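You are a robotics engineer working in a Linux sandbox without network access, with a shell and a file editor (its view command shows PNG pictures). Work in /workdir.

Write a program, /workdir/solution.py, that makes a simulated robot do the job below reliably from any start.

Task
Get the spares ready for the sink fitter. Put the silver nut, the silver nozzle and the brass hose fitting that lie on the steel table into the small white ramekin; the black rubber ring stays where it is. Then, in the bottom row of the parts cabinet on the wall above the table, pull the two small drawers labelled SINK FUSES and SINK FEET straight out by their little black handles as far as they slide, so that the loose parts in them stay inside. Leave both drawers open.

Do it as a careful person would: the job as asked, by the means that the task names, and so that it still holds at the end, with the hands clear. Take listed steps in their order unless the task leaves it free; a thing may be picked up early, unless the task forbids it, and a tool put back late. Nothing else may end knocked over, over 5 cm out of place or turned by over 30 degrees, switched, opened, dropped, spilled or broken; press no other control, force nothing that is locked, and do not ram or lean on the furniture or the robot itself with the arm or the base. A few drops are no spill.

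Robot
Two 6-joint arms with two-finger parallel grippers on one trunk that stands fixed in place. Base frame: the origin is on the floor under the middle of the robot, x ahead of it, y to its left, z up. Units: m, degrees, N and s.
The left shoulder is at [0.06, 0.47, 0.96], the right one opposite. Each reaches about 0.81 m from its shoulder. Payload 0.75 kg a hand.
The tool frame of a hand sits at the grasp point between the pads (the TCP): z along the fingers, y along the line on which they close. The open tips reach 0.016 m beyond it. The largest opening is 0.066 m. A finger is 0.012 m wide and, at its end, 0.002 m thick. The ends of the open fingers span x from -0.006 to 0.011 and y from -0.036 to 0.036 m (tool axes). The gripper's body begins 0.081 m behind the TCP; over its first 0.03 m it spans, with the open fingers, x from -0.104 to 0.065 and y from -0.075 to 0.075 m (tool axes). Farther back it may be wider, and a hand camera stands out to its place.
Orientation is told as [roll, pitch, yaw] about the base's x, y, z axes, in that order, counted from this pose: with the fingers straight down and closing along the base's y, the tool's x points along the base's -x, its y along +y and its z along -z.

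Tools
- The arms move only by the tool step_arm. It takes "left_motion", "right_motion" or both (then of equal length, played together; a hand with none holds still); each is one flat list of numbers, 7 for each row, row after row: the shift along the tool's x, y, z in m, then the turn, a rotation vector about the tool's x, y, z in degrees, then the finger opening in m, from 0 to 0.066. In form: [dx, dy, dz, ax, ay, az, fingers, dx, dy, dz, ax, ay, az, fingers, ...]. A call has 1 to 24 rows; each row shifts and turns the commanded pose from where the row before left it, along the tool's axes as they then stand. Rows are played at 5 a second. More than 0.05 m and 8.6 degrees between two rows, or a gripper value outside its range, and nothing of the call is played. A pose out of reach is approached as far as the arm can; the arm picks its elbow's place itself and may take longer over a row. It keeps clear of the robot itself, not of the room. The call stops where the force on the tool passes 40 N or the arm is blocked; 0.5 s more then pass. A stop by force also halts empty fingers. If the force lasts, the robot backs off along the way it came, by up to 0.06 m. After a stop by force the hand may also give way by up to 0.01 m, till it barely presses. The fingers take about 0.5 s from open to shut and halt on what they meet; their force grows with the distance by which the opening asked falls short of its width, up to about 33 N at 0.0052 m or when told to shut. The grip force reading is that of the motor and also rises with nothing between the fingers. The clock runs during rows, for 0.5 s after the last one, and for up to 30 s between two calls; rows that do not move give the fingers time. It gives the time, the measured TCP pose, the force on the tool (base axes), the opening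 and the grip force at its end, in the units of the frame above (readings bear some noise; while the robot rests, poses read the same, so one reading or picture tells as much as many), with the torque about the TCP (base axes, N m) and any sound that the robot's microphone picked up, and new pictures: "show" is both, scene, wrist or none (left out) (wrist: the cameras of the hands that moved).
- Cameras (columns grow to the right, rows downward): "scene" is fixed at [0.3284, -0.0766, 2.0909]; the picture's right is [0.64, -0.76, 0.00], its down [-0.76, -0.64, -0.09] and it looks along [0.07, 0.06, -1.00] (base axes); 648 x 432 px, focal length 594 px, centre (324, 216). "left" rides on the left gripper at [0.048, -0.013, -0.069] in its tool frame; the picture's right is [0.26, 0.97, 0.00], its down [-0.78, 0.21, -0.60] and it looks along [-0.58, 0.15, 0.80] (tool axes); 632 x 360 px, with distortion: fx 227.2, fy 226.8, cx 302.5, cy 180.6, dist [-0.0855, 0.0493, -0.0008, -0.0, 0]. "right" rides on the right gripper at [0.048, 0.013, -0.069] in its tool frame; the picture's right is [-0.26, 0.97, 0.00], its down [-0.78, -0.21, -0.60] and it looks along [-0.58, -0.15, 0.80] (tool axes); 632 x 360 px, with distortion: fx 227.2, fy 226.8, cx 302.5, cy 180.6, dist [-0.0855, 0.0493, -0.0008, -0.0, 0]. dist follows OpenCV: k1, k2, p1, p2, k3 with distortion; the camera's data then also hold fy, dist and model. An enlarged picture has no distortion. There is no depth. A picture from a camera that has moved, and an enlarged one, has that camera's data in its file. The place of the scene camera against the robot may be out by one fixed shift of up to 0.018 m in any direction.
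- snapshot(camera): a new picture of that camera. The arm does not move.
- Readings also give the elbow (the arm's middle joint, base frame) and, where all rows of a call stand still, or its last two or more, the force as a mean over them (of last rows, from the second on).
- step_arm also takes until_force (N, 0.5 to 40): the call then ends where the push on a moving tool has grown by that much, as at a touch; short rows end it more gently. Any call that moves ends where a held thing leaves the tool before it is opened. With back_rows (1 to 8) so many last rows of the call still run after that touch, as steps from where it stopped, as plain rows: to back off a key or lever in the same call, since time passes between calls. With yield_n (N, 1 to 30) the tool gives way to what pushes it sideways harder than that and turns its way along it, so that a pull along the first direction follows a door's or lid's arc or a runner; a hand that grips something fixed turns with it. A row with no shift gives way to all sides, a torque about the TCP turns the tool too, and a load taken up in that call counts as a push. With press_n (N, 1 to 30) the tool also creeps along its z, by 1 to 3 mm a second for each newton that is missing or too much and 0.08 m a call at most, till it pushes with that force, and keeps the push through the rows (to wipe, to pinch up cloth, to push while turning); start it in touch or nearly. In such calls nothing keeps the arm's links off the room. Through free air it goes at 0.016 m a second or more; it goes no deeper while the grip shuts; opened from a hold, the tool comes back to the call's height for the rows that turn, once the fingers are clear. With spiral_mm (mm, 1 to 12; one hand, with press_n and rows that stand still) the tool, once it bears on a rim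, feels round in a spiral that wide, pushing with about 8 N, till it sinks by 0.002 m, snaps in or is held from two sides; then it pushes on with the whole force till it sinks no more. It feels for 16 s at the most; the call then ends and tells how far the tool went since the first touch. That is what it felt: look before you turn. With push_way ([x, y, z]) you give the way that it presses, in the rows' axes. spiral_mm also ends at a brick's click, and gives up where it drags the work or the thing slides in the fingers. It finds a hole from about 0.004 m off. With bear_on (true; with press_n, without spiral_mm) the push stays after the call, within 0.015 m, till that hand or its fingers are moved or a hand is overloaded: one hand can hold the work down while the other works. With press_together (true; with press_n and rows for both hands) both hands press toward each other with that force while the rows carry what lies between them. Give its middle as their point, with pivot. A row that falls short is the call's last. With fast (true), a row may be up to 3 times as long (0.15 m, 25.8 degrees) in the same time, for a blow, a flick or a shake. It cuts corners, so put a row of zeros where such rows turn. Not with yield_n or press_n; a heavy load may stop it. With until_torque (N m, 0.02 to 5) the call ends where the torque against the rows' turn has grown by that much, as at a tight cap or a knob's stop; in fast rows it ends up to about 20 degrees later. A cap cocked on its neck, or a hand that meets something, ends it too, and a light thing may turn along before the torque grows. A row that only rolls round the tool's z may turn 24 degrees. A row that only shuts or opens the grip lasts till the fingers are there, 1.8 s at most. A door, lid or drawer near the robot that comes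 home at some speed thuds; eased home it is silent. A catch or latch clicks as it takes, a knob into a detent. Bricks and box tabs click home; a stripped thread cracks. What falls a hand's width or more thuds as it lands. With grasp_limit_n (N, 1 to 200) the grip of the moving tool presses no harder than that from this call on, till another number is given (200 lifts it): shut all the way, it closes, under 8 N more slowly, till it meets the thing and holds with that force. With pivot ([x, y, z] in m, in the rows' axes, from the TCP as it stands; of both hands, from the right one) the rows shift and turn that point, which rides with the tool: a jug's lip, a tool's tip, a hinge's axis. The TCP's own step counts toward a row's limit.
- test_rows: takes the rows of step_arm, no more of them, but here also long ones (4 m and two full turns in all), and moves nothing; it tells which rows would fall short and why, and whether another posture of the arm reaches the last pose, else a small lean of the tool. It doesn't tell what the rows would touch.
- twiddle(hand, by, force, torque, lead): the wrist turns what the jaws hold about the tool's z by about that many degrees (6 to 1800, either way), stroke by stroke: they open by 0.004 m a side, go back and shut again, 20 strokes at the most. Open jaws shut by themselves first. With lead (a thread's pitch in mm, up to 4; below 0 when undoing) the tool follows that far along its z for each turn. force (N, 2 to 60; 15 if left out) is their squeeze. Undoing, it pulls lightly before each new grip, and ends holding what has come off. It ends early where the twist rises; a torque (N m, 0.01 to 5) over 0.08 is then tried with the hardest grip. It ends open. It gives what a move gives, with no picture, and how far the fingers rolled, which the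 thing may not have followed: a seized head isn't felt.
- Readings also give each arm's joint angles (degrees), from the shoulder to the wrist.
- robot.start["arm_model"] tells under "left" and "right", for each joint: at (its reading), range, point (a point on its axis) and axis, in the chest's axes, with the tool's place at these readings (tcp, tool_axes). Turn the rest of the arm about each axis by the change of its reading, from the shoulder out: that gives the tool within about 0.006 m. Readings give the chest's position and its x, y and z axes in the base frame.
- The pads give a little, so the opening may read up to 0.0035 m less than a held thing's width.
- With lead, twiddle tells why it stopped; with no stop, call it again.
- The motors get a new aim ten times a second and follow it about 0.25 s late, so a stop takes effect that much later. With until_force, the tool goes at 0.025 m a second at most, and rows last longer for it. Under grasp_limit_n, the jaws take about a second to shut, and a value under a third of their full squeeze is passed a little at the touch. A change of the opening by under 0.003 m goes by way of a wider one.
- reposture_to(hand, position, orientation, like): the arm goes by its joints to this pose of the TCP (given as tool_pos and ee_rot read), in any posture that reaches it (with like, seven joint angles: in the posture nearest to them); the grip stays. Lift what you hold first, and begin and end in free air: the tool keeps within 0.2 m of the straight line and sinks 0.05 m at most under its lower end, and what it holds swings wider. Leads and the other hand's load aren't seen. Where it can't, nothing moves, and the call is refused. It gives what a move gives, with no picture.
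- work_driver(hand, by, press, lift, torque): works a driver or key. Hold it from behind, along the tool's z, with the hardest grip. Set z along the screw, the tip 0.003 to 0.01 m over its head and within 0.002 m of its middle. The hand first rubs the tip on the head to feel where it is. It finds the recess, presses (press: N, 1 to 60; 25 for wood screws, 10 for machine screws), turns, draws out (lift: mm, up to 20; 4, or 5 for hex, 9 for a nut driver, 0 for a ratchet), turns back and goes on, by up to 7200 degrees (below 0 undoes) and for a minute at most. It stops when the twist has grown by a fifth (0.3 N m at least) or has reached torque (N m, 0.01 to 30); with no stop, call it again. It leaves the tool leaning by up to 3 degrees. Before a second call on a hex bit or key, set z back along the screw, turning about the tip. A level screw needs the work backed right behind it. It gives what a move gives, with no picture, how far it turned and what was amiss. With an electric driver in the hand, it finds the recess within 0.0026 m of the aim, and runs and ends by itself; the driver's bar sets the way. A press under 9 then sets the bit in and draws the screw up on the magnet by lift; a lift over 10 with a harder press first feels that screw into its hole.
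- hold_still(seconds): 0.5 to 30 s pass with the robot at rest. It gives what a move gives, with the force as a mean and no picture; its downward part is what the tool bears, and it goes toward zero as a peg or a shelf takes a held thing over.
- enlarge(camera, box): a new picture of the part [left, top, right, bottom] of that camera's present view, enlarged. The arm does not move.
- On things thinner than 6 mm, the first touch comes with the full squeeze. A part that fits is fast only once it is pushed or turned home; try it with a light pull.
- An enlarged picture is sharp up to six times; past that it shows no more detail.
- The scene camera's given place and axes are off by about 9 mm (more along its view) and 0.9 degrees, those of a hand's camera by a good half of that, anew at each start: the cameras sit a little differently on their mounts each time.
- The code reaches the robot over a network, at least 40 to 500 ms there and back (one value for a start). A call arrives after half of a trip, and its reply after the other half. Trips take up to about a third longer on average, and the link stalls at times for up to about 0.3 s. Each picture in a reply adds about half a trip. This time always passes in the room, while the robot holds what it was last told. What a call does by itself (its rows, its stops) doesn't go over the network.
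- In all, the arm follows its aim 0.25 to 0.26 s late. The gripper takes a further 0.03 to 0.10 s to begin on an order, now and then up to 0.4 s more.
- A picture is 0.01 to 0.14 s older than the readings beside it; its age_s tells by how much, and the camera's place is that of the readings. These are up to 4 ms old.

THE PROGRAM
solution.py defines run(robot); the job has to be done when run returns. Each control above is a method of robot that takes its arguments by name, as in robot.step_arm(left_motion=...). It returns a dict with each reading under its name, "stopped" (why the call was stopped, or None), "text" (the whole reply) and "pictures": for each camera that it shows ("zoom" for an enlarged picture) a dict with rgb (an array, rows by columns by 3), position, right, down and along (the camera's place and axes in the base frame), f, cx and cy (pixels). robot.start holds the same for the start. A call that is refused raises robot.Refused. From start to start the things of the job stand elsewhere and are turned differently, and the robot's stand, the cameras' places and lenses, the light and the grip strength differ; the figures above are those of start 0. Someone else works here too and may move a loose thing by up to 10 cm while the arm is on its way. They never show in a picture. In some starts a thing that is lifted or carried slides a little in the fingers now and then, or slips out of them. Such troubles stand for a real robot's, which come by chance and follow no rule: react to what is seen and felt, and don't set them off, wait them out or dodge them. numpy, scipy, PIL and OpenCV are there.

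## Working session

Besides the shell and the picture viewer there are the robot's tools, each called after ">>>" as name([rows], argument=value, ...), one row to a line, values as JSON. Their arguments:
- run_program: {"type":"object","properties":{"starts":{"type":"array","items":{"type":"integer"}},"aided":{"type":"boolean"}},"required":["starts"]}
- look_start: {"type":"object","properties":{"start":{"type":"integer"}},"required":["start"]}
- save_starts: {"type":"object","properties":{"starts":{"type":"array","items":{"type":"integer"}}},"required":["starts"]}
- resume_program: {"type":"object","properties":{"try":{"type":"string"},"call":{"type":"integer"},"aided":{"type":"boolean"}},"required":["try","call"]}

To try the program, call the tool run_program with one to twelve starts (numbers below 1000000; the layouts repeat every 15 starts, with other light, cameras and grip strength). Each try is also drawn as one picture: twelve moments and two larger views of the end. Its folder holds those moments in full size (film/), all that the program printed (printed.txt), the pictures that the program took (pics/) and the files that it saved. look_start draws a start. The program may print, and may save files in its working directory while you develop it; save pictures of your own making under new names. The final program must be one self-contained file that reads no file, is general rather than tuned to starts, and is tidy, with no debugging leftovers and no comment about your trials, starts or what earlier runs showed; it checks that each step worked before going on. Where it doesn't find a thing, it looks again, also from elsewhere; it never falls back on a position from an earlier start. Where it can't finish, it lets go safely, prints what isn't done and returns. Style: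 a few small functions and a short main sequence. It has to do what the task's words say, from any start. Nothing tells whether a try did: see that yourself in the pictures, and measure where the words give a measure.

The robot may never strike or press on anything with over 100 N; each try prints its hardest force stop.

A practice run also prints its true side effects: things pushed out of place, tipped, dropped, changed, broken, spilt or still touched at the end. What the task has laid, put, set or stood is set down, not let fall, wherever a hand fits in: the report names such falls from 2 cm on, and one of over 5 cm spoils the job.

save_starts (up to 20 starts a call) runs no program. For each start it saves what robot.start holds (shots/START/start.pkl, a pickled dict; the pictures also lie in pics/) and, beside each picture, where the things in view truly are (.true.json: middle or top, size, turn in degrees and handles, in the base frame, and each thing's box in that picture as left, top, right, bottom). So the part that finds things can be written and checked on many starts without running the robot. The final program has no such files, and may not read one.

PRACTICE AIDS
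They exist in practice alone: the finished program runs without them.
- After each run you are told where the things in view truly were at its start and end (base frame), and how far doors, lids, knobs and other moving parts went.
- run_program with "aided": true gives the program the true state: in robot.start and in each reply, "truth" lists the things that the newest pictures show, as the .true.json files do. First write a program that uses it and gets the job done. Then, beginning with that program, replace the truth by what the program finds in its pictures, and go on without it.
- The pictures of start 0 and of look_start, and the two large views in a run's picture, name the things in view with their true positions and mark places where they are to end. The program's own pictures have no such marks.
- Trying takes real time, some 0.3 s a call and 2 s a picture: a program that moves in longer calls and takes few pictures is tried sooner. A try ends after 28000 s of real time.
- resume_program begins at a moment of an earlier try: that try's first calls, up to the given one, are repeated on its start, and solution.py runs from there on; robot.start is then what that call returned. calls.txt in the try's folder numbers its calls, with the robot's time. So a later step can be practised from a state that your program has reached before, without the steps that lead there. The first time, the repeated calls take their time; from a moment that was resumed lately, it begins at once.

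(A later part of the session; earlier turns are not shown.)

```bash
cd /workdir; ls; ls dev; cat dev/build.sh; wc -l dev/p*.py; cat dev/p1_model.py
```

```text
dev
pics
runs
shots
solution.py
start0
build.sh
common.py
lib0.py
mont.py
old
ov.py
p1_model.py
p2_sight.py
p3_arm.py
p4_job.py
show.py
showlog.py
t_cab.py
t_dims.py
t_edge.py
t_fing.py
t_flow.py
t_label.py
t_plan.py
t_plate.py
t_ram.py
t_reach.py
t_room.py
t_surv.py
t_sysid.py
t_tab.py
tr.sh
vis.py
x_base.py
x_data.py
x_flip.py
x_fric.py
x_job.py
x_log.py
x_sysid.py
x_truth.py
#!/bin/bash
cd /workdir/dev; cat p1_model.py p2_sight.py p3_arm.py p4_job.py "$@" > ../solution.py; python3 -m py_compile ../solution.py && rm -rf ../__pycache__; wc ../solution.py
  144 dev/p1_model.py
  356 dev/p2_sight.py
  207 dev/p3_arm.py
  449 dev/p4_job.py
 1156 total
"""Put three spares into the ramekin, then pull two labelled drawers fully open.

Every place comes from the pictures: known shapes are fitted to their edges, first
with the scene camera and then, close up, with the camera of the working hand.
The constants are the shapes of the robot, the furniture and the parts, in metres.
"""
import itertools
from collections import namedtuple

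import cv2
import numpy as np
from scipy.spatial.transform import Rotation

PARTS = ("nut", "nozzle", "hose fitting")
LABELS = ("SINK FUSES", "SINK FEET")

# The robot.
SHOULDER = {"left": np.array([0.06, 0.47, 0.96]), "right": np.array([0.06, -0.47, 0.96])}
UPPER_ARM, FOREARM, HAND = 0.3059, 0.3, 0.1997
JOINT_LOW = np.radians([-170, -88, 15, -85, -100, -168])
JOINT_HIGH = np.radians([170, 80, 163, 85, 122, 168])
PLATE = np.array([[-0.24, -0.61, 0.0], [0.18, 0.61, 0.835]])
OPEN = 0.066
FINGER_CORNER = np.array([0.008, 0, 0.016])

# The furniture, in the room frame: its origin is on the floor under the handle of the
# cabinet's bottom right drawer, x runs left along the wall and y out of the wall.
TABLE = np.array([[-0.087, -0.165], [0.61, 0.199]])
TABLE_Z, FLOOR_Z = 0.88, 0.885    # its top, and the ramekin's floor
HANDLE_Z, COLUMN, ROW, FRONT, TRAVEL = 1.228, 0.105, 0.085, -0.026, 0.13
CABINET = np.array([[-0.056, -0.19, 1.19], [0.581, FRONT, 1.54]])
FURNITURE = np.array([
    CABINET,
    [[-0.035, -0.19, 1.22], [0.56, 0.004, 1.49]],     # its handles
    [[-1.5, -0.6, 0.0], [1.5, -0.19, 2.5]],           # wall
    [[-0.087, -0.19, 0.0], [0.61, -0.175, 0.96]],     # splashback
    [[-0.35, -0.19, 1.02], [-0.245, -0.065, 1.7]],    # can crusher
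    [[-0.39, -0.19, 1.15], [-0.24, -0.06, 1.7]],      # its head
    [[0.385, 0.43, 0.0], [1.2, 1.5, 0.92]],           # side counter
    [[0.46, 0.45, 0.0], [1.2, 1.5, 1.03]],            # what stands on it
    [[0.6, 0.43, 0.0], [1.2, 1.5, 1.2]],
])
UP = np.array([0.0, 0, 1])


class Trouble(Exception):
    """A step did not work out."""


# ---------------------------------------------------------------- geometry

def rot(axes, angles):
    return Rotation.from_euler(axes, angles, degrees=True).as_matrix()


def frame(place, turn=np.eye(3)):
    """One pose or an array of poses, as 4 x 4 matrices."""
    pose = np.zeros((*np.broadcast_shapes(np.shape(place)[:-1], turn.shape[:-2]), 4, 4))
    pose[..., :3, :3], pose[..., :3, 3], pose[..., 3, 3] = turn, place, 1
    return pose


def apply(pose, points):
    return np.asarray(points) @ np.swapaxes(pose[..., :3, :3], -1, -2) + pose[..., :3, 3]


def length(v):
    return np.linalg.norm(v, axis=-1)


def unit(v):
    return v / np.maximum(length(v), 1e-12)[..., None]


def between(start, end, shares):
    """Poses along the straight way from one pose to another."""
    shares = np.reshape(shares, (-1, 1))
    turn = Rotation.from_matrix(end[:3, :3] @ start[:3, :3].T).as_rotvec()
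    return frame(start[:3, 3] + shares * (end - start)[:3, 3],
                 Rotation.from_rotvec(shares * turn).as_matrix() @ start[:3, :3])


def degrees_apart(a, b):
    return Rotation.from_matrix(a[:3, :3] @ b[:3, :3].T).magnitude() * 180 / np.pi


def upright(pose):
    return pose[2, 2] > 0.9


def levelling(pose):
    """The least turn that brings a pose's z axis upright."""
    return Rotation.align_vectors([UP], [pose[:3, 2]])[0].as_matrix()


def pointing(heading, pitch):
    """Tool axes with level jaws and the fingers `pitch` degrees below the horizon."""
    return rot("ZY", np.stack(np.broadcast_arrays(heading, 90 + pitch), -1))


def forward(side, q):
    """Elbow places and tool poses for joint angles."""
    upper = Rotation.from_euler("ZY", q[..., :2])
    fore = upper * Rotation.from_rotvec(q[..., 2:3] * [0, 1, 0])
    tool = (fore * Rotation.from_euler("ZYZ", q[..., 3:])).as_matrix()
    elbow = SHOULDER[side] + upper.apply(UPPER_ARM * UP)
    return elbow, frame(elbow + fore.apply(FOREARM * UP) + HAND * tool[..., 2], tool)


def inverse(side, pose):
    """Joint angles for tool poses; the elbow comes out straight where they are too far."""
    x, y, z = (pose[..., :3, 3] - HAND * pose[..., :3, 2] - SHOULDER[side]).T
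    bend = np.arccos(np.clip((x * x + y * y + z * z - UPPER_ARM ** 2 - FOREARM ** 2) / (2 * UPPER_ARM * FOREARM), -1, 1))
    lean = np.arctan2(np.hypot(x, y), z) - np.arctan2(FOREARM * np.sin(bend), UPPER_ARM + FOREARM * np.cos(bend))
    fore = Rotation.from_euler("ZY", np.stack([np.arctan2(y, x), lean + bend], -1))
    m = (fore.inv().as_matrix() @ pose[..., :3, :3]).T
    way = np.copysign(1, m[2, 0])
    return np.stack([np.arctan2(y, x), lean, bend, np.arctan2(way * m[2, 1], way * m[2, 0]),
                     way * np.arccos(np.clip(m[2, 2], -1, 1)), np.arctan2(way * m[1, 2], -way * m[0, 2])], -1)


def reachable(q):
    return np.all((q > JOINT_LOW) & (q < JOINT_HIGH), -1) & (abs(q[..., 4]) > 0.15)


def gripper_balls(opening):
    """Balls (x, y, z, radius) in the tool frame that stand for the gripper."""
    balls = [[x, side * (opening / 2 + thick), 0.016 - back, 0] for back in np.linspace(0, 0.06, 16)
             for x in (0.008 + 0.28 * back, -0.003 - 0.36 * back) for thick in (0, 0.002 + 0.42 * back) for side in (-1, 1)]
    balls += [[x, y, -0.09, 0.018] for x in (-0.01, 0.01) for y in np.linspace(-0.062, 0.062, 7)]
    balls += [[0.052, y, -0.08, 0.014] for y in (-0.013, 0.013)]
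    balls += [[-0.098, 0, -0.11, 0.03], [-0.065, 0, -0.12, 0.025]]
    return np.array(balls + [[0, 0, z, 0.038] for z in (-0.125, -0.16, -0.2)])


def box_gap(points, box):
    beyond = np.maximum(box[0] - points, points - box[1])
    return length(np.maximum(beyond, 0)) + np.minimum(beyond.max(-1), 0)


def tube_gap(points, place, inner, outer, top):
    """Distance to an upright tube that stands on the table."""
    section = np.stack([length(points[..., :2] - place[:2]), points[..., 2]], -1)
    return box_gap(section, np.array([[inner, 0], [outer, top]]))
```

```bash
cd /workdir; cat dev/p2_sight.py
```

```text
# ---------------------------------------------------------------- shapes
# A shape gives the points and tangents of the edges that it shows to an eye.

def strokes(lines, step):
    """Points and tangents along polylines."""
    points, tangents = [], []
    for line in map(np.array, lines):
        way = np.r_[0, np.cumsum(length(np.diff(line, axis=0)))]
        at = np.arange(way[-1] % step / 2, way[-1], step)
        points.append(np.stack([np.interp(at, way, axis) for axis in line.T], 1))
        tangents.append(unit(np.diff(line, axis=0))[np.searchsorted(way, at, "right") - 1])
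    return np.concatenate(points), np.concatenate(tangents)


class Turned:
    """A solid given by rings (radius, height in mm), of which the first `hexagons` have six sides."""

    def __init__(self, rings, hexagons=0):
        self.rings, self.hexagons = np.array(rings) / 1000, hexagons
        self.radius, self.height = self.rings.max(0)
        self.loops = [self.ring(k, np.linspace(0, 2 * np.pi, 7 if k < hexagons else 37)) for k in range(len(rings))]
        self.hull, self.middle = np.concatenate(self.loops), UP * self.height / 2

    def ring(self, k, angles):
        radius, height = self.rings[k]
        return np.stack([radius * np.cos(angles), radius * np.sin(angles), height + 0 * angles], -1)

    def resting(self, place, turn=np.eye(3), level=TABLE_Z):
        """Its pose when it rests on a level, turned so, with its middle over `place`."""
        return frame([*(place - turn @ self.middle)[:2], level - (self.hull @ turn[2]).min()], turn)

    def turns(self, way):
        """The turns at which it can rest "upright", "fallen" over or "leaning" on something."""
        fallen = (99, 180) if self.hexagons else (90, 131, 180)
        tilts = {"upright": (0,), "fallen": fallen, "leaning": (0, 20, 40, 60, 80, *fallen)}[way]
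        return [rot("ZYZ", [yaw, tilt, roll]) for tilt in tilts for yaw in range(0, 360 if tilt % 180 else 1, 15)
                for roll in ((10, 30, 50) if self.hexagons and tilt != 99 else (30,))]

    def __call__(self, eye):
        lines = list(self.loops)
        for k, (radius, height) in enumerate(self.rings):
            if k and height - self.rings[k - 1, 1] > 0.003:
                graze = np.arccos(radius / max(length(eye[:2]), radius)) * np.array([-1, 1])
                sides = np.arange(6) * np.pi / 3 if k < self.hexagons else np.arctan2(eye[1], eye[0]) + graze
                lines += list(np.stack([self.ring(k - 1, sides), self.ring(k, sides)], 1))
        points, tangents = strokes(lines, self.radius / 7)
        x, y, z = (points + unit(eye - points) * np.linspace(0.001, 3 * self.radius, 40)[:, None, None]).T
        flat = np.cos(np.arctan2(y, x) % (np.pi / 3) - np.pi / 6) / np.cos(np.pi / 6)
        out = np.hypot(x, y) * np.where(z < np.r_[0, self.rings[:, 1]][self.hexagons], flat, 1)
        seen = np.all(out > np.interp(z, self.rings[:, 1], self.rings[:, 0], 0, 0) - 0.0003, 1)
        return points[seen], tangents[seen]


SHAPES = {    # the most distinct first, which is the order in which they are looked for
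    "ramekin": Turned([(39.5, 0), (43.5, 42), (39.3, 42)]),
    "ring": Turned([(23, 0), (23, 5), (15.5, 5)]),
    "nut": Turned([(13.5, 0), (15, 1.5), (15, 7.5), (13.5, 9), (8, 9), (8, 15.5), (6.5, 17)]),
    "hose fitting": Turned([(11.5, 0), (13, 1.2), (13, 8.4), (11.7, 10.3), (6.5, 10.3), (6.5, 18.7), (7.6, 19.7),
                            (6.5, 26.1), (7.6, 27.1), (6.5, 33), (7.6, 34), (6.5, 36.3), (5, 38)], 4),
    "nozzle": Turned([(9.5, 0), (11, 1.8), (11, 6.5), (9.7, 8.2), (7, 8.2), (7, 22.5), (5.5, 24), (1.9, 24)], 4),
}


def fingertips(width):
    corners = np.array([(11.1, 6.8, 2), (8, 1.5, 16), (8, 0, 16), (-1.8, 0, 16), (-6.5, 1.1, 2)]) / 1000
    outline = strokes([(corners + [0, width / 2, 0]) * [1, side, 1] for side in (-1, 1)], 0.0006)
    return lambda eye: outline


def drawer_fronts(handles, step):
    """The shape of the drawer fronts whose handles have their middles at these places."""
    bend = np.linspace(0, np.pi / 2, 6)
    half = np.r_[[[0.028, FRONT, 0]], 0.0125 * np.c_[np.cos(bend), np.sin(bend) - 1, 0 * bend] + [0.0155, 0, 0]]
    bar = np.r_[half, half[::-1] * [-1, 1, 1]]
    face = np.array([[x * 0.0475, FRONT, 0.014 + z * 0.038] for x, z in [(-1, -1), (1, -1), (1, 1), (-1, 1), (-1, -1)]])

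    def shape(eye):
        lines = []
        for place in handles:
            flank = 0.004 * unit(np.cross(np.gradient(bar, axis=0), eye - bar - place))
            lines += [place + bar + flank, place + bar - flank, place + face]
        return strokes(lines, step)
    return shape


def handle_place(column, row=0, pulled=0.0):
    return np.array([column * COLUMN, pulled, HANDLE_Z + row * ROW])


def table_and_cabinet(eye):
    (right, back), (left, front) = TABLE
    edge = strokes([[[x, y, TABLE_Z] for x, y in [(right, back), (right, front), (left, front), (left, back)]]], 0.006)
    fronts = drawer_fronts([handle_place(*cell) for cell in np.ndindex(6, 4)], 0.025)(eye)
    return [np.concatenate(both) for both in zip(edge, fronts)]


# ---------------------------------------------------------------- seeing

# The score is the share of an outline that lies on edges; the merit also counts the outline's length.
Fit = namedtuple("Fit", "score merit pose")


class View:
    """A picture free of distortion, its camera's pose and the run of its edges."""

    def __init__(self, picture, correction=np.eye(4)):
        self.rgb, self.f = picture["rgb"], picture["f"]
        self.size = np.array(self.rgb.shape[1::-1])
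        self.centre = np.array([picture["cx"], picture["cy"]]) - 0.5
        self.pose = correction @ frame(picture["position"], np.transpose([picture[k] for k in ("right", "down", "along")]))
        self.eye = self.pose[:3, 3]
        self.fields, self.unexplained = {}, np.ones(self.rgb.shape[:2], np.uint8)

    def project(self, points):
        local = (points - self.eye) @ self.pose[:3, :3]
        return self.centre + self.f * local[..., :2] / np.maximum(local[..., 2:], 1e-3)

    def shows(self, points):
        pixels = self.project(points)
        return np.all((pixels >= 0) & (pixels < self.size - 1), -1)

    def colours(self, points):
        """The picture's colours at a two-dimensional array of points."""
        return cv2.remap(self.rgb, self.project(points).astype(np.float32), None, cv2.INTER_LINEAR).astype(float)

    def explain(self, points):
        """Leave the edges of the thing with these corners out of all further fits."""
        cv2.fillConvexPoly(self.unexplained, cv2.convexHull(self.project(points).astype(np.int32)), 0)
        self.fields = {}

    def edges(self, grain, blur):
        """Per pixel, twice the direction across its edge, as a vector as long as the edge is clear."""
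        key = round(2 * max(grain, 1)) / 2, round(blur)
        if key not in self.fields and key[1]:
            self.fields[key] = cv2.GaussianBlur(self.edges(grain, 0), (0, 0), key[1])
        elif key not in self.fields:
            image = cv2.GaussianBlur(np.log(self.rgb.astype(np.float32) + 20), (0, 0), key[0])
            dy, dx = np.gradient(image * key[0], axis=(0, 1))
            double = ((dx + 1j * dy) ** 2).mean(-1)
            size = np.sqrt(abs(double)) + 1e-9
            usual = cv2.GaussianBlur(size, (0, 0), 6 * key[0]) + 0.004
            double *= self.unexplained * np.tanh((size / usual) ** 2 / 2) / size ** 2
            self.fields[key] = np.stack([double.real, double.imag], -1).astype(np.float32)
        return self.fields[key]

    def agreement(self, points, tangents, moves, grain, blur=0.0):
        """How well an outline lies on edges, after each move (a shift and a small turn about its middle)."""
        run = unit(self.project(points + 1e-4 * tangents) - self.project(points))
        across = -(run @ [1, 1j]) ** 2
        weights = np.stack([across.real, across.imag], -1).astype(np.float32).ravel() / len(points)
        scale = self.f / length(points.mean(0) - self.eye)
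        edges, axes = self.edges(grain * scale, blur * scale), np.eye(3)[:, None]
        effect = np.concatenate([[points - self.eye], axes + 0 * points, np.cross(axes, points - points.mean(0))])
        effect = (effect @ self.pose[:3, :3]).transpose(2, 0, 1).astype(np.float32)
        scores = []
        for some in np.array_split(np.c_[np.ones(len(moves)), moves].astype(np.float32), len(moves) // 1000 + 1):
            x, y, depth = some @ effect
            zoom, (cx, cy) = np.float32(self.f) / np.maximum(depth, 1e-3), self.centre.astype(np.float32)
            found = cv2.remap(edges, x * zoom + cx, y * zoom + cy, cv2.INTER_LINEAR)
            scores.append(found.reshape(len(some), -1) @ weights)
        return np.concatenate(scores)

    def outline(self, shape, pose):
        points, tangents = shape(apply(np.linalg.inv(pose), self.eye))
        return apply(pose, points), tangents @ pose[:3, :3].T

    def leeway(self, point, across, along, tilt=0, yaw=0):
        """Rows of moves: so far across and along the line of sight, so many degrees of tilt and of yaw."""
        ray = unit(point - self.eye)
        side = unit(np.cross(ray, self.pose[:3, 0]))
        moves = np.diag(np.radians([0, 0, 0, tilt, tilt, yaw]))
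        moves[:3, :3] = across * side, across * np.cross(ray, side), along * ray
        return moves

    def fit(self, shape, pose, leeway, grain, blur, tries=2000, rounds=16):
        """The pose, within the leeway, at which a shape lies best on the edges."""
        random = np.random.default_rng(0)
        points, tangents = self.outline(shape, pose)
        shares = random.uniform(-1, 1, (tries, len(leeway)))
        for width in np.linspace(blur, 0, rounds):
            best = shares[np.argsort(-self.agreement(points, tangents, shares @ leeway, grain, width))[:40]]
            a, b, c = best[random.integers(40, size=(3, 400))]
            stray = random.uniform(0, 1, (400, 1)) * (b - c) + 0.02 * width / blur * random.normal(size=a.shape)
            shares = np.r_[best, np.clip(a + stray, -1, 1)]
        move, middle = best[0] @ leeway, points.mean(0)
        pose = frame(middle + move[:3], Rotation.from_rotvec(move[3:]).as_matrix()) @ frame(-middle) @ pose
        points, tangents = self.outline(shape, pose)
        score = self.agreement(points, tangents, np.zeros((1, 6)), grain)[0] / max(self.shows(points).mean(), 0.6)
        return Fit(score, (score - 0.15) * np.sqrt(len(points)), pose)


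def best_of(fits, count=1):
    return sorted(fits, key=lambda fit: -fit.merit)[:count]


def right_colour(view, name, pose):
    """Whether what lies at this pose is brass, black or silver, as the thing of that name is."""
    shape = SHAPES[name]
    body = shape.hull * [0.75, 0.75, 1] if name != "ring" else shape.ring(1, np.arange(40)) * [0.85, 0.85, 1]
    around = apply(pose, shape.middle) + 2 * shape.radius * np.c_[np.cos(np.arange(60)), np.sin(np.arange(60)), np.zeros(60)]
    around = around[view.shows(around)]
    if not len(around):
        return False
    own, table = (np.median(view.colours(points[None])[0], 0) + 10 for points in (apply(pose, body), around))
    red, green, blue = np.log(own / table)
    return green < -0.15 if name == "ring" else (red - blue > 0.4) == (name == "hose fitting")


def lettering(ink):
    """Writing, cropped and brought to a standard size and contrast."""
    rows, columns = np.flatnonzero(ink.max(1) > 0.5), np.flatnonzero(ink.max(0) > 0.5)
    ink = cv2.resize(ink[rows[0]:rows[-1] + 1, columns[0]:columns[-1] + 1], (100, 12), interpolation=cv2.INTER_AREA)
    ink = cv2.GaussianBlur(ink, (0, 0), 0.8)
    return (ink - ink.mean()) / (ink.std() + 1e-6)


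def label_misfit(view, room, handle, text):
    """How unlike the text the label over a handle is, with the letters' widths left free."""
    x, z = np.meshgrid(np.linspace(0.039, -0.039, 260), np.linspace(0.0435, 0.0235, 66))
    grey = view.colours(apply(room, handle + np.stack([x, FRONT + 0 * x, z], -1))).mean(-1)
    dark, light = np.percentile(grey, [3, 80])
    if light < dark + 20:
        return np.inf
    typed = cv2.putText(np.zeros((80, 45 * len(text)), np.uint8), text, (10, 60), cv2.FONT_HERSHEY_SIMPLEX, 2, 255, 7)
    seen, wanted = lettering(np.clip((light - grey) / (light - dark), 0, 1)), lettering(typed / 255)
    total = np.r_[0, np.full(99, np.inf)]
    for cost in ((seen[:, :, None] - wanted[:, None]) ** 2).mean(0):
        total = cost + np.min([total + 0.3, np.r_[np.inf, total[:-1]], np.r_[np.inf, np.inf, total[:-2]] + 0.3], 0)
    return total[-1] / 100


class World:
    """The room and the things on its table, as last seen."""

    def __init__(self, robot):
        self.robot = robot
        self.things = {}    # name: pose, of what stands on the table
        self.stowed = {}    # name: pose from the ramekin's middle, of the parts that are in it
        self.pulled = {}    # column: how far that drawer of the bottom row is out
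        self.shift = np.eye(4)    # leads from places as the arms read them to places as the scene camera sees them
        self.find_room()

    def find_room(self):
        """Fit the table and the cabinet, and correct the scene camera so that they come out level."""
        for picture in (self.robot.start, None, None):
            view = View((picture or self.robot.snapshot(camera="scene"))["pictures"]["scene"])
            guesses = [frame([0.6, 0, 0], rot("z", yaw)) @ frame([-0.2, 0, 0]) for yaw in range(0, 181, 5)]
            rough = [view.fit(table_and_cabinet, pose, np.diag([0.25, 0.25, 0.01, 0, 0, 0.05]), 0.002, 0.008, 12000, 8)
                     for pose in guesses]
            fit, = best_of(view.fit(table_and_cabinet, fit.pose, view.leeway(fit.pose[:3, 3] + UP, 0.025, 0.06, 3, 3),
                                    0.002, 0.006, 10000, 30) for fit in best_of(rough, 5))
            if fit.score > 0.27:
                self.correction = frame(view.eye, levelling(fit.pose)) @ frame(-view.eye)
                self.correction[2, 3] -= (self.correction @ fit.pose)[2, 3]
                self.room, self.eye = self.correction @ fit.pose, apply(self.correction, view.eye)
                return
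        raise Trouble("the table and the cabinet were not found")

    def places(self, step, margin):
        """A grid of places on the table."""
        low, high = TABLE + [[margin], [-margin]]
        lines = [np.linspace(a, b, int((b - a) / step) + 2) for a, b in zip(low, high)]
        return apply(self.room, list(itertools.product(*lines, [TABLE_Z])))

    def middle(self, name):
        return apply(self.things[name], SHAPES[name].middle)

    def table_view(self, zoom=4):
        """The scene camera's view of the table, pieced together from enlargements."""
        view = View(self.robot.snapshot(camera="scene")["pictures"]["scene"], self.correction)
        spots = np.concatenate([self.places(0.02, 0) + height * UP for height in (0, 0.04)])
        pixels, tile = view.project(spots[view.shows(spots)]).astype(int), view.size // zoom
        low = np.maximum(pixels.min(0) - 3, 0)
        corners = np.minimum(low + np.unique((pixels - low) // tile, axis=0) * tile, view.size - tile)
        low, high = corners.min(0), corners.max(0) + tile
        rgb = cv2.resize(view.rgb[low[1]:high[1], low[0]:high[0]], None, fx=zoom, fy=zoom)
        for corner in corners:
            box = [int(v) for v in (*corner, *corner + tile)]
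            piece = self.robot.enlarge(camera="scene", box=box)["pictures"]["zoom"]
            x, y = (corner - low) * zoom
            patch = rgb[y:y + view.size[1], x:x + view.size[0]]
            patch[:] = np.clip(piece["rgb"] * np.median((patch + 1.0) / (piece["rgb"] + 1.0), (0, 1)), 0, 255)
        return View({**piece, "rgb": rgb, "cx": piece["cx"] + x, "cy": piece["cy"] + y}, self.correction)

    def drawers(self):
        """The boxes that the pulled drawers fill."""
        return [np.array([[column * COLUMN - 0.05, FRONT, 1.2], [column * COLUMN + 0.05, FRONT + out, 1.28]])
                for column, out in self.pulled.items()]

    def hidden(self, point, eye):
        """Whether the cabinet or one of its drawers stands between a point and an eye."""
        ray = apply(np.linalg.inv(self.room), np.linspace(point, eye, 60))
        return any(box_gap(ray, box).min() < 0.004 for box in [CABINET, *self.drawers()])

    def on_table(self, point):
        return box_gap(apply(np.linalg.inv(self.room), point)[:2], TABLE) < 0.01

    def off_centre(self, point):
        """How far a point is from the ramekin's axis."""
        return length((point - self.middle("ramekin"))[:2]) if "ramekin" in self.things else np.inf

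    def search(self, view, name, way):
        """The good fits of a thing that rests in this way: leaning in the ramekin, else on the table."""
        shape, rough, good = SHAPES[name], [], []
        places, level, reach, tilt = self.places(0.125, 0.06), TABLE_Z, 0.06, 3
        if way == "leaning":
            places, level, reach, tilt = [self.middle("ramekin")], FLOOR_Z, 0.027, 12
        slide, tries = np.c_[reach * self.room[:3, :2].T, np.zeros((2, 3))], int(2.2e6 * reach ** 2)
        for place in places:
            rough += best_of((view.fit(shape, shape.resting(place, turn, level), slide, 0.0005, 0.001, tries, 4)
                              for turn in shape.turns(way)), 24 // len(places))
        for fit in best_of(rough, 16):
            fit = view.fit(shape, fit.pose, view.leeway(fit.pose[:3, 3], 0.002, 0.01, tilt, 10), 0.0005, 0.0005, 500, 8)
            place = apply(fit.pose, shape.middle)
            possible = name == "ramekin" or not 0.027 < self.off_centre(place) < 0.048
            if fit.score > 0.33 and possible and not self.hidden(place, self.eye) and right_colour(view, name, fit.pose):
                good.append(fit)
        return good

    def survey(self, names=SHAPES):
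        """Look for things with the scene camera. Gives the fits of those that it sees."""
        view, seen = self.table_view(), {}
        for name in names:
            ways = ["upright", "fallen"] + ["leaning"] * ("ramekin" in self.things)
            fits = self.search(view, name, ways.pop(-1 if name in self.stowed else 0))
            if name in PARTS and not any(fit.score > 0.4 for fit in fits):
                fits += [fit for way in ways for fit in self.search(view, name, way)]
            if fits:
                shape, pose, seen[name] = SHAPES[name], best_of(fits)[0].pose, best_of(fits)[0]
                place = apply(pose, shape.middle)
                if name in PARTS and self.off_centre(place) < 0.04:
                    self.things.pop(name, None)
                    self.stowed[name] = frame(-self.middle("ramekin")) @ pose
                else:
                    self.things[name] = shape.resting(place, np.eye(3) if upright(pose) else pose[:3, :3])
                if name != "ramekin":
                    view.explain(place + 1.1 * (apply(pose, shape.hull) - place))
        return seen

    def tubes(self, skip=()):
        """The things on the table and in the ramekin as upright tubes: middle, inner and outer radius, top."""
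        things = {name: frame(self.middle("ramekin")) @ pose for name, pose in self.stowed.items() if "ramekin" in self.things}
        for name, pose in {**things, **self.things}.items():
            if name not in skip:
                hull, middle = apply(pose, SHAPES[name].hull), apply(pose, SHAPES[name].middle)
                yield middle, 0.038 if name == "ramekin" else -1, length((hull - middle)[:, :2]).max(), hull[:, 2].max()

    def gaps(self, points, skip=()):
        """Distances from points to the furniture, less a margin, and to the things on the table."""
        local = apply(np.linalg.inv(self.room), points)
        with_handles = [box + [[0, 0, -0.01], [0, 0.03, 0]] for box in self.drawers()]
        gaps = [box_gap(local, box) - 0.012 for box in [*FURNITURE, *with_handles]]
        gaps += [box_gap(local, np.c_[TABLE, [0, TABLE_Z]]) + 0.004, box_gap(points, PLATE) - 0.01]
        return np.min(gaps + [tube_gap(points, *tube) for tube in self.tubes(skip)], 0)
```

```bash
cd /workdir; cat dev/p3_arm.py
```

```text
# ---------------------------------------------------------------- moving

def hand_balls(opening, load):
    if not load:
        return gripper_balls(opening)
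    hull = apply(load[1], SHAPES[load[0]].hull[::3])
    return np.r_[gripper_balls(opening), np.c_[hull, np.zeros(len(hull))]]


class Arm:
    """One arm. Its goals are true tool poses, which lie shifted and twisted from those that it reads."""

    def __init__(self, side, world):
        self.side, self.world, self.robot = side, world, world.robot
        self.read(self.robot.start)
        self.aim, self.grip = self.reading, OPEN
        self.sag, self.slack, self.twist = np.zeros(6), np.zeros(6), np.eye(4)
        self.lens = View(self.robot.start["pictures"][side], np.linalg.inv(self.reading))
        self.mount = Fit(0, 0, np.eye(4))
        self.load = None    # the name of the part in the hand and its pose in the tool frame

    def order(self, control, **arguments):
        """Call a control of the robot and take in its readings."""
        try:
            reply = getattr(self.robot, control)(**arguments)
        except self.robot.Refused as refusal:
            raise Trouble(f"{control} was refused: {refusal}")
        self.read(reply)
        return reply

    def read(self, reply):
        turn = rot("xyz", reply[self.side + "_ee_rot"]) @ np.diag([-1.0, 1, -1])
        self.reading, self.width = frame(reply[self.side + "_tool_pos"], turn), reply[self.side + "_grip_width"]

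    def true(self, reading):
        return self.world.shift @ reading @ self.twist

    @property
    def pose(self):
        return self.true(self.reading)

    def joints(self, poses):
        return inverse(self.side, np.linalg.inv(self.world.shift) @ poses @ self.twist.T)

    def clearance(self, q, opening, skip=()):
        """Least gap, for each row of joint angles, between the arm with its load and all else."""
        balls = hand_balls(opening, self.load)
        elbow, tool = forward(self.side, q)
        elbow, tool = apply(self.world.shift, elbow), self.true(tool)
        hand = balls[:, :3] @ tool[:, :3, :3].transpose(0, 2, 1) + tool[:, None, :3, 3]
        links = [np.linspace(elbow, end, 8, axis=1) for end in (apply(tool, -HAND * UP), (elbow + SHOULDER[self.side]) / 2)]
        gaps = self.world.gaps(np.concatenate([hand, *links], 1), skip)
        return (gaps - np.r_[balls[:, 3], np.full(16, 0.045)]).min(1)

    def play(self, poses):
        """Send the commanded pose through these poses. False if the arm stopped on the way."""
        steps = [self.aim]
        for pose in poses:
            parts = int(max(length((pose - steps[-1])[:3, 3]) / 0.045, degrees_apart(pose, steps[-1]) / 8)) + 1
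            steps += list(between(steps[-1], pose, np.arange(1, parts + 1) / parts))
        for first in range(1, len(steps), 24):
            rows, aim = [], self.aim
            for pose in steps[first:first + 24]:
                step, aim = np.linalg.inv(aim) @ pose, pose
                rows += [*step[:3, 3], *Rotation.from_matrix(step[:3, :3]).as_rotvec(degrees=True), self.grip]
            reply = self.order("step_arm", **{self.side + "_motion": [float(v) for v in rows]})
            stopped = reply["stopped"] or "short" in reply["text"]
            self.aim, self.slack = (self.reading, -self.sag) if stopped else (aim, self.slack)
            if self.load and self.width < 0.004:
                name, self.load = self.load[0], None
                raise Trouble(f"the {name} slipped out of the fingers")
            if stopped:
                return False
        return True

    def follow(self, path, pace):
        """Go along a path of joint angles, the command leading by the joints' sag and friction."""
        reach = length((self.reading[:3, 3] - SHOULDER[self.side])[:2])
        band = np.radians([0.13, 0.45 + 1.05 * reach, 0.3, 0.1, 0.17, 0.05])
        self.sag = np.clip(inverse(self.side, self.aim) - inverse(self.side, self.reading) - self.slack, -0.045, 0.045)
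        strides = np.maximum(length(np.diff(forward(self.side, path)[1][:, :3, 3], axis=0)) / pace,
                             abs(np.diff(path, axis=0)).max(1) / (3.5 * pace))
        way = np.r_[0, np.cumsum(strides + 1e-6)]
        t = np.linspace(0, 1, int(1.2 * way[-1]) + 3)
        q = np.stack([np.interp((t + t * t * (3 - 2 * t)) / 2 * way[-1], way, joint) for joint in path.T], 1)
        commands = []
        for k in range(len(q)):
            ahead = np.clip((q[min(k + 3, len(q) - 1)] - q[k]) / np.radians(0.15), -1, 1) ** 3
            self.slack = self.slack + ahead * band - abs(ahead) * self.slack
            commands.append(q[k] + self.sag + self.slack)
        commands = np.array(commands)
        commands[:, 2] = np.maximum(commands[:, 2], 0.15)
        return self.play(forward(self.side, commands)[1])

    def glide(self, goal, pace=0.012):
        """Go straight to a pose."""
        path = self.joints(between(self.pose, goal, np.linspace(0, 1, 9)))
        if path[:, 2].min() < 0.15 or np.ptp(np.sign(path[:, 4])):
            raise Trouble(f"out of the {self.side} arm's reach")
        return self.follow(path, pace)

    def settle(self, goal, within, pace=0.012):
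        """Glide to a pose until the readings agree with it. True if they came to."""
        for _ in range(4):
            askew = degrees_apart(goal, self.pose) > 2
            if length((goal - self.pose)[:3, 3]) < within and not askew:
                break
            self.glide(goal if askew else frame(goal[:3, 3], self.pose[:3, :3]), pace)
        return length((goal - self.pose)[:3, 3]) < within + 0.002

    def lower(self, goal):
        """Sink to a pose, or onto what is in the way, and stop pressing."""
        for gap in (0.008, 0):
            self.glide(frame(gap * UP) @ goal, 0.008)
            if (self.pose - goal)[2, 3] > gap + 0.006:
                break
        self.slack = np.zeros(6)
        self.play([forward(self.side, inverse(self.side, self.reading) + self.sag)[1]])

    def fingers(self, opening):
        self.grip = float(np.clip(opening, 0, OPEN))
        self.play([self.aim] * 3)

    def detour(self, end, skip):
        """A path of joint angles to `end`: the direct one if it is clear, else one by way of a third posture."""
        start, random = inverse(self.side, self.reading), np.random.default_rng(0)
        first, last = self.clearance(np.array([start, end]), self.grip, skip)
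        best, best_path = -0.02, None
        for spread in np.linspace(0, 1, 300) ** 2 * 0.7:
            via = (start + end) / 2 + spread * random.normal(size=6)
            if spread and (not reachable(via) or via[4] * end[4] < 0 or via[2] < min(start[2], end[2])):
                continue
            path = np.r_[np.linspace(start, via, 16), np.linspace(via, end, 16)[1:]]
            way = np.r_[0, np.cumsum(length(np.diff(forward(self.side, path)[1][:, :3, 3], axis=0)))]
            wanted = np.minimum(0.025, np.minimum(first + 0.1 * way, last + 0.1 * (way[-1] - way)))
            spare = (self.clearance(path, self.grip, skip) - wanted).min()
            if spare > best:
                best, best_path = spare, path
            if best > -0.002:
                break
        if best_path is None:
            raise Trouble(f"no clear way for the {self.side} arm")
        return best_path

    def travel(self, goal, skip=()):
        """Go through free air to a pose."""
        end = self.joints(goal)
        if not reachable(end):
            raise Trouble(f"out of the {self.side} arm's reach")
        if end[4] * inverse(self.side, self.reading)[4] < 0:
            self.flip_wrist(np.sign(end[4]))
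        for _ in range(4):
            if self.follow(self.detour(end, skip), 0.022 if self.load else 0.035):
                return
            if length((goal - self.pose)[:3, 3]) < 0.02:
                return
        raise Trouble(f"the {self.side} arm keeps being stopped")

    def folded(self, lean, bend, wrist):
        """A tool pose over the robot's own plate, clear of the room."""
        q = np.radians([-70 if self.side == "left" else 70, lean, bend, 0, wrist, 0])
        return forward(self.side, q)[1]

    def flip_wrist(self, way):
        """Bend the wrist through straight to its other side: down for the table, up for the drawers."""
        self.travel(self.true(self.folded(-10, 102, -30 * way)))
        goal = self.folded(-10, 102, 30 * way)
        turn = Rotation.from_matrix(goal[:3, :3] @ np.diag([-1.0, 1, -1])).as_euler("xyz", degrees=True)
        like = [70, -21, 0, 113, 0, 30 * way, 0]
        self.order("reposture_to", hand=self.side, position=goal[:3, 3].tolist(), orientation=turn.tolist(), like=like)
        self.aim = goal
        if degrees_apart(goal, self.reading) > 10:
            self.aim = self.reading
            raise Trouble(f"the {self.side} wrist did not come round")

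    def rest(self):
        goal = self.true(self.folded(-16, 107, 74))
        if length((goal - self.pose)[:3, 3]) > 0.04:
            self.travel(goal)

    def look(self, point, radius):
        """The hand camera's view of a ball round a point."""
        point, size = apply(np.linalg.inv(self.pose), point), self.lens.size
        half = size / 2 * np.clip(2 * radius * self.lens.f / length(point - self.lens.eye) / size[1], 0.25, 1)
        middle = np.clip(self.lens.project(apply(self.mount.pose, point)), half, size - half)
        box = [int(v) for v in (*middle - half, *middle + half)]
        picture = self.robot.enlarge(camera=self.side, box=box)["pictures"]["zoom"]
        self.reading = View(picture).pose @ np.linalg.inv(self.lens.pose)
        return View(picture, self.pose @ np.linalg.inv(self.reading @ self.mount.pose))

    def calibrate(self):
        """Learn from the fingertips how the camera sits on the hand, unless that is well known."""
        if self.mount.score < 0.9:
            view = self.look(apply(self.pose, 0.01 * UP), 0.04)
            shape, pose = fingertips(self.width), self.pose
            pose = view.fit(shape, pose, view.leeway(pose[:3, 3], 0.016, 0.02), 0.0003, 0.0012, 60000).pose
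            fit = view.fit(shape, pose, view.leeway(pose[:3, 3], 0.002, 0.004), 0.0003, 0.0003)
            if fit.score > max(self.mount.score, 0.5):
                self.mount = fit._replace(pose=self.mount.pose @ np.linalg.inv(self.pose) @ fit.pose)

    def correct(self, move):
        """Take note that the hand, with all that it sees, truly lies moved by this much."""
        pose = move @ self.pose
        self.world.shift = frame((pose - self.reading)[:3, 3])
        self.twist = frame([0, 0, 0], self.reading[:3, :3].T @ pose[:3, :3])
```

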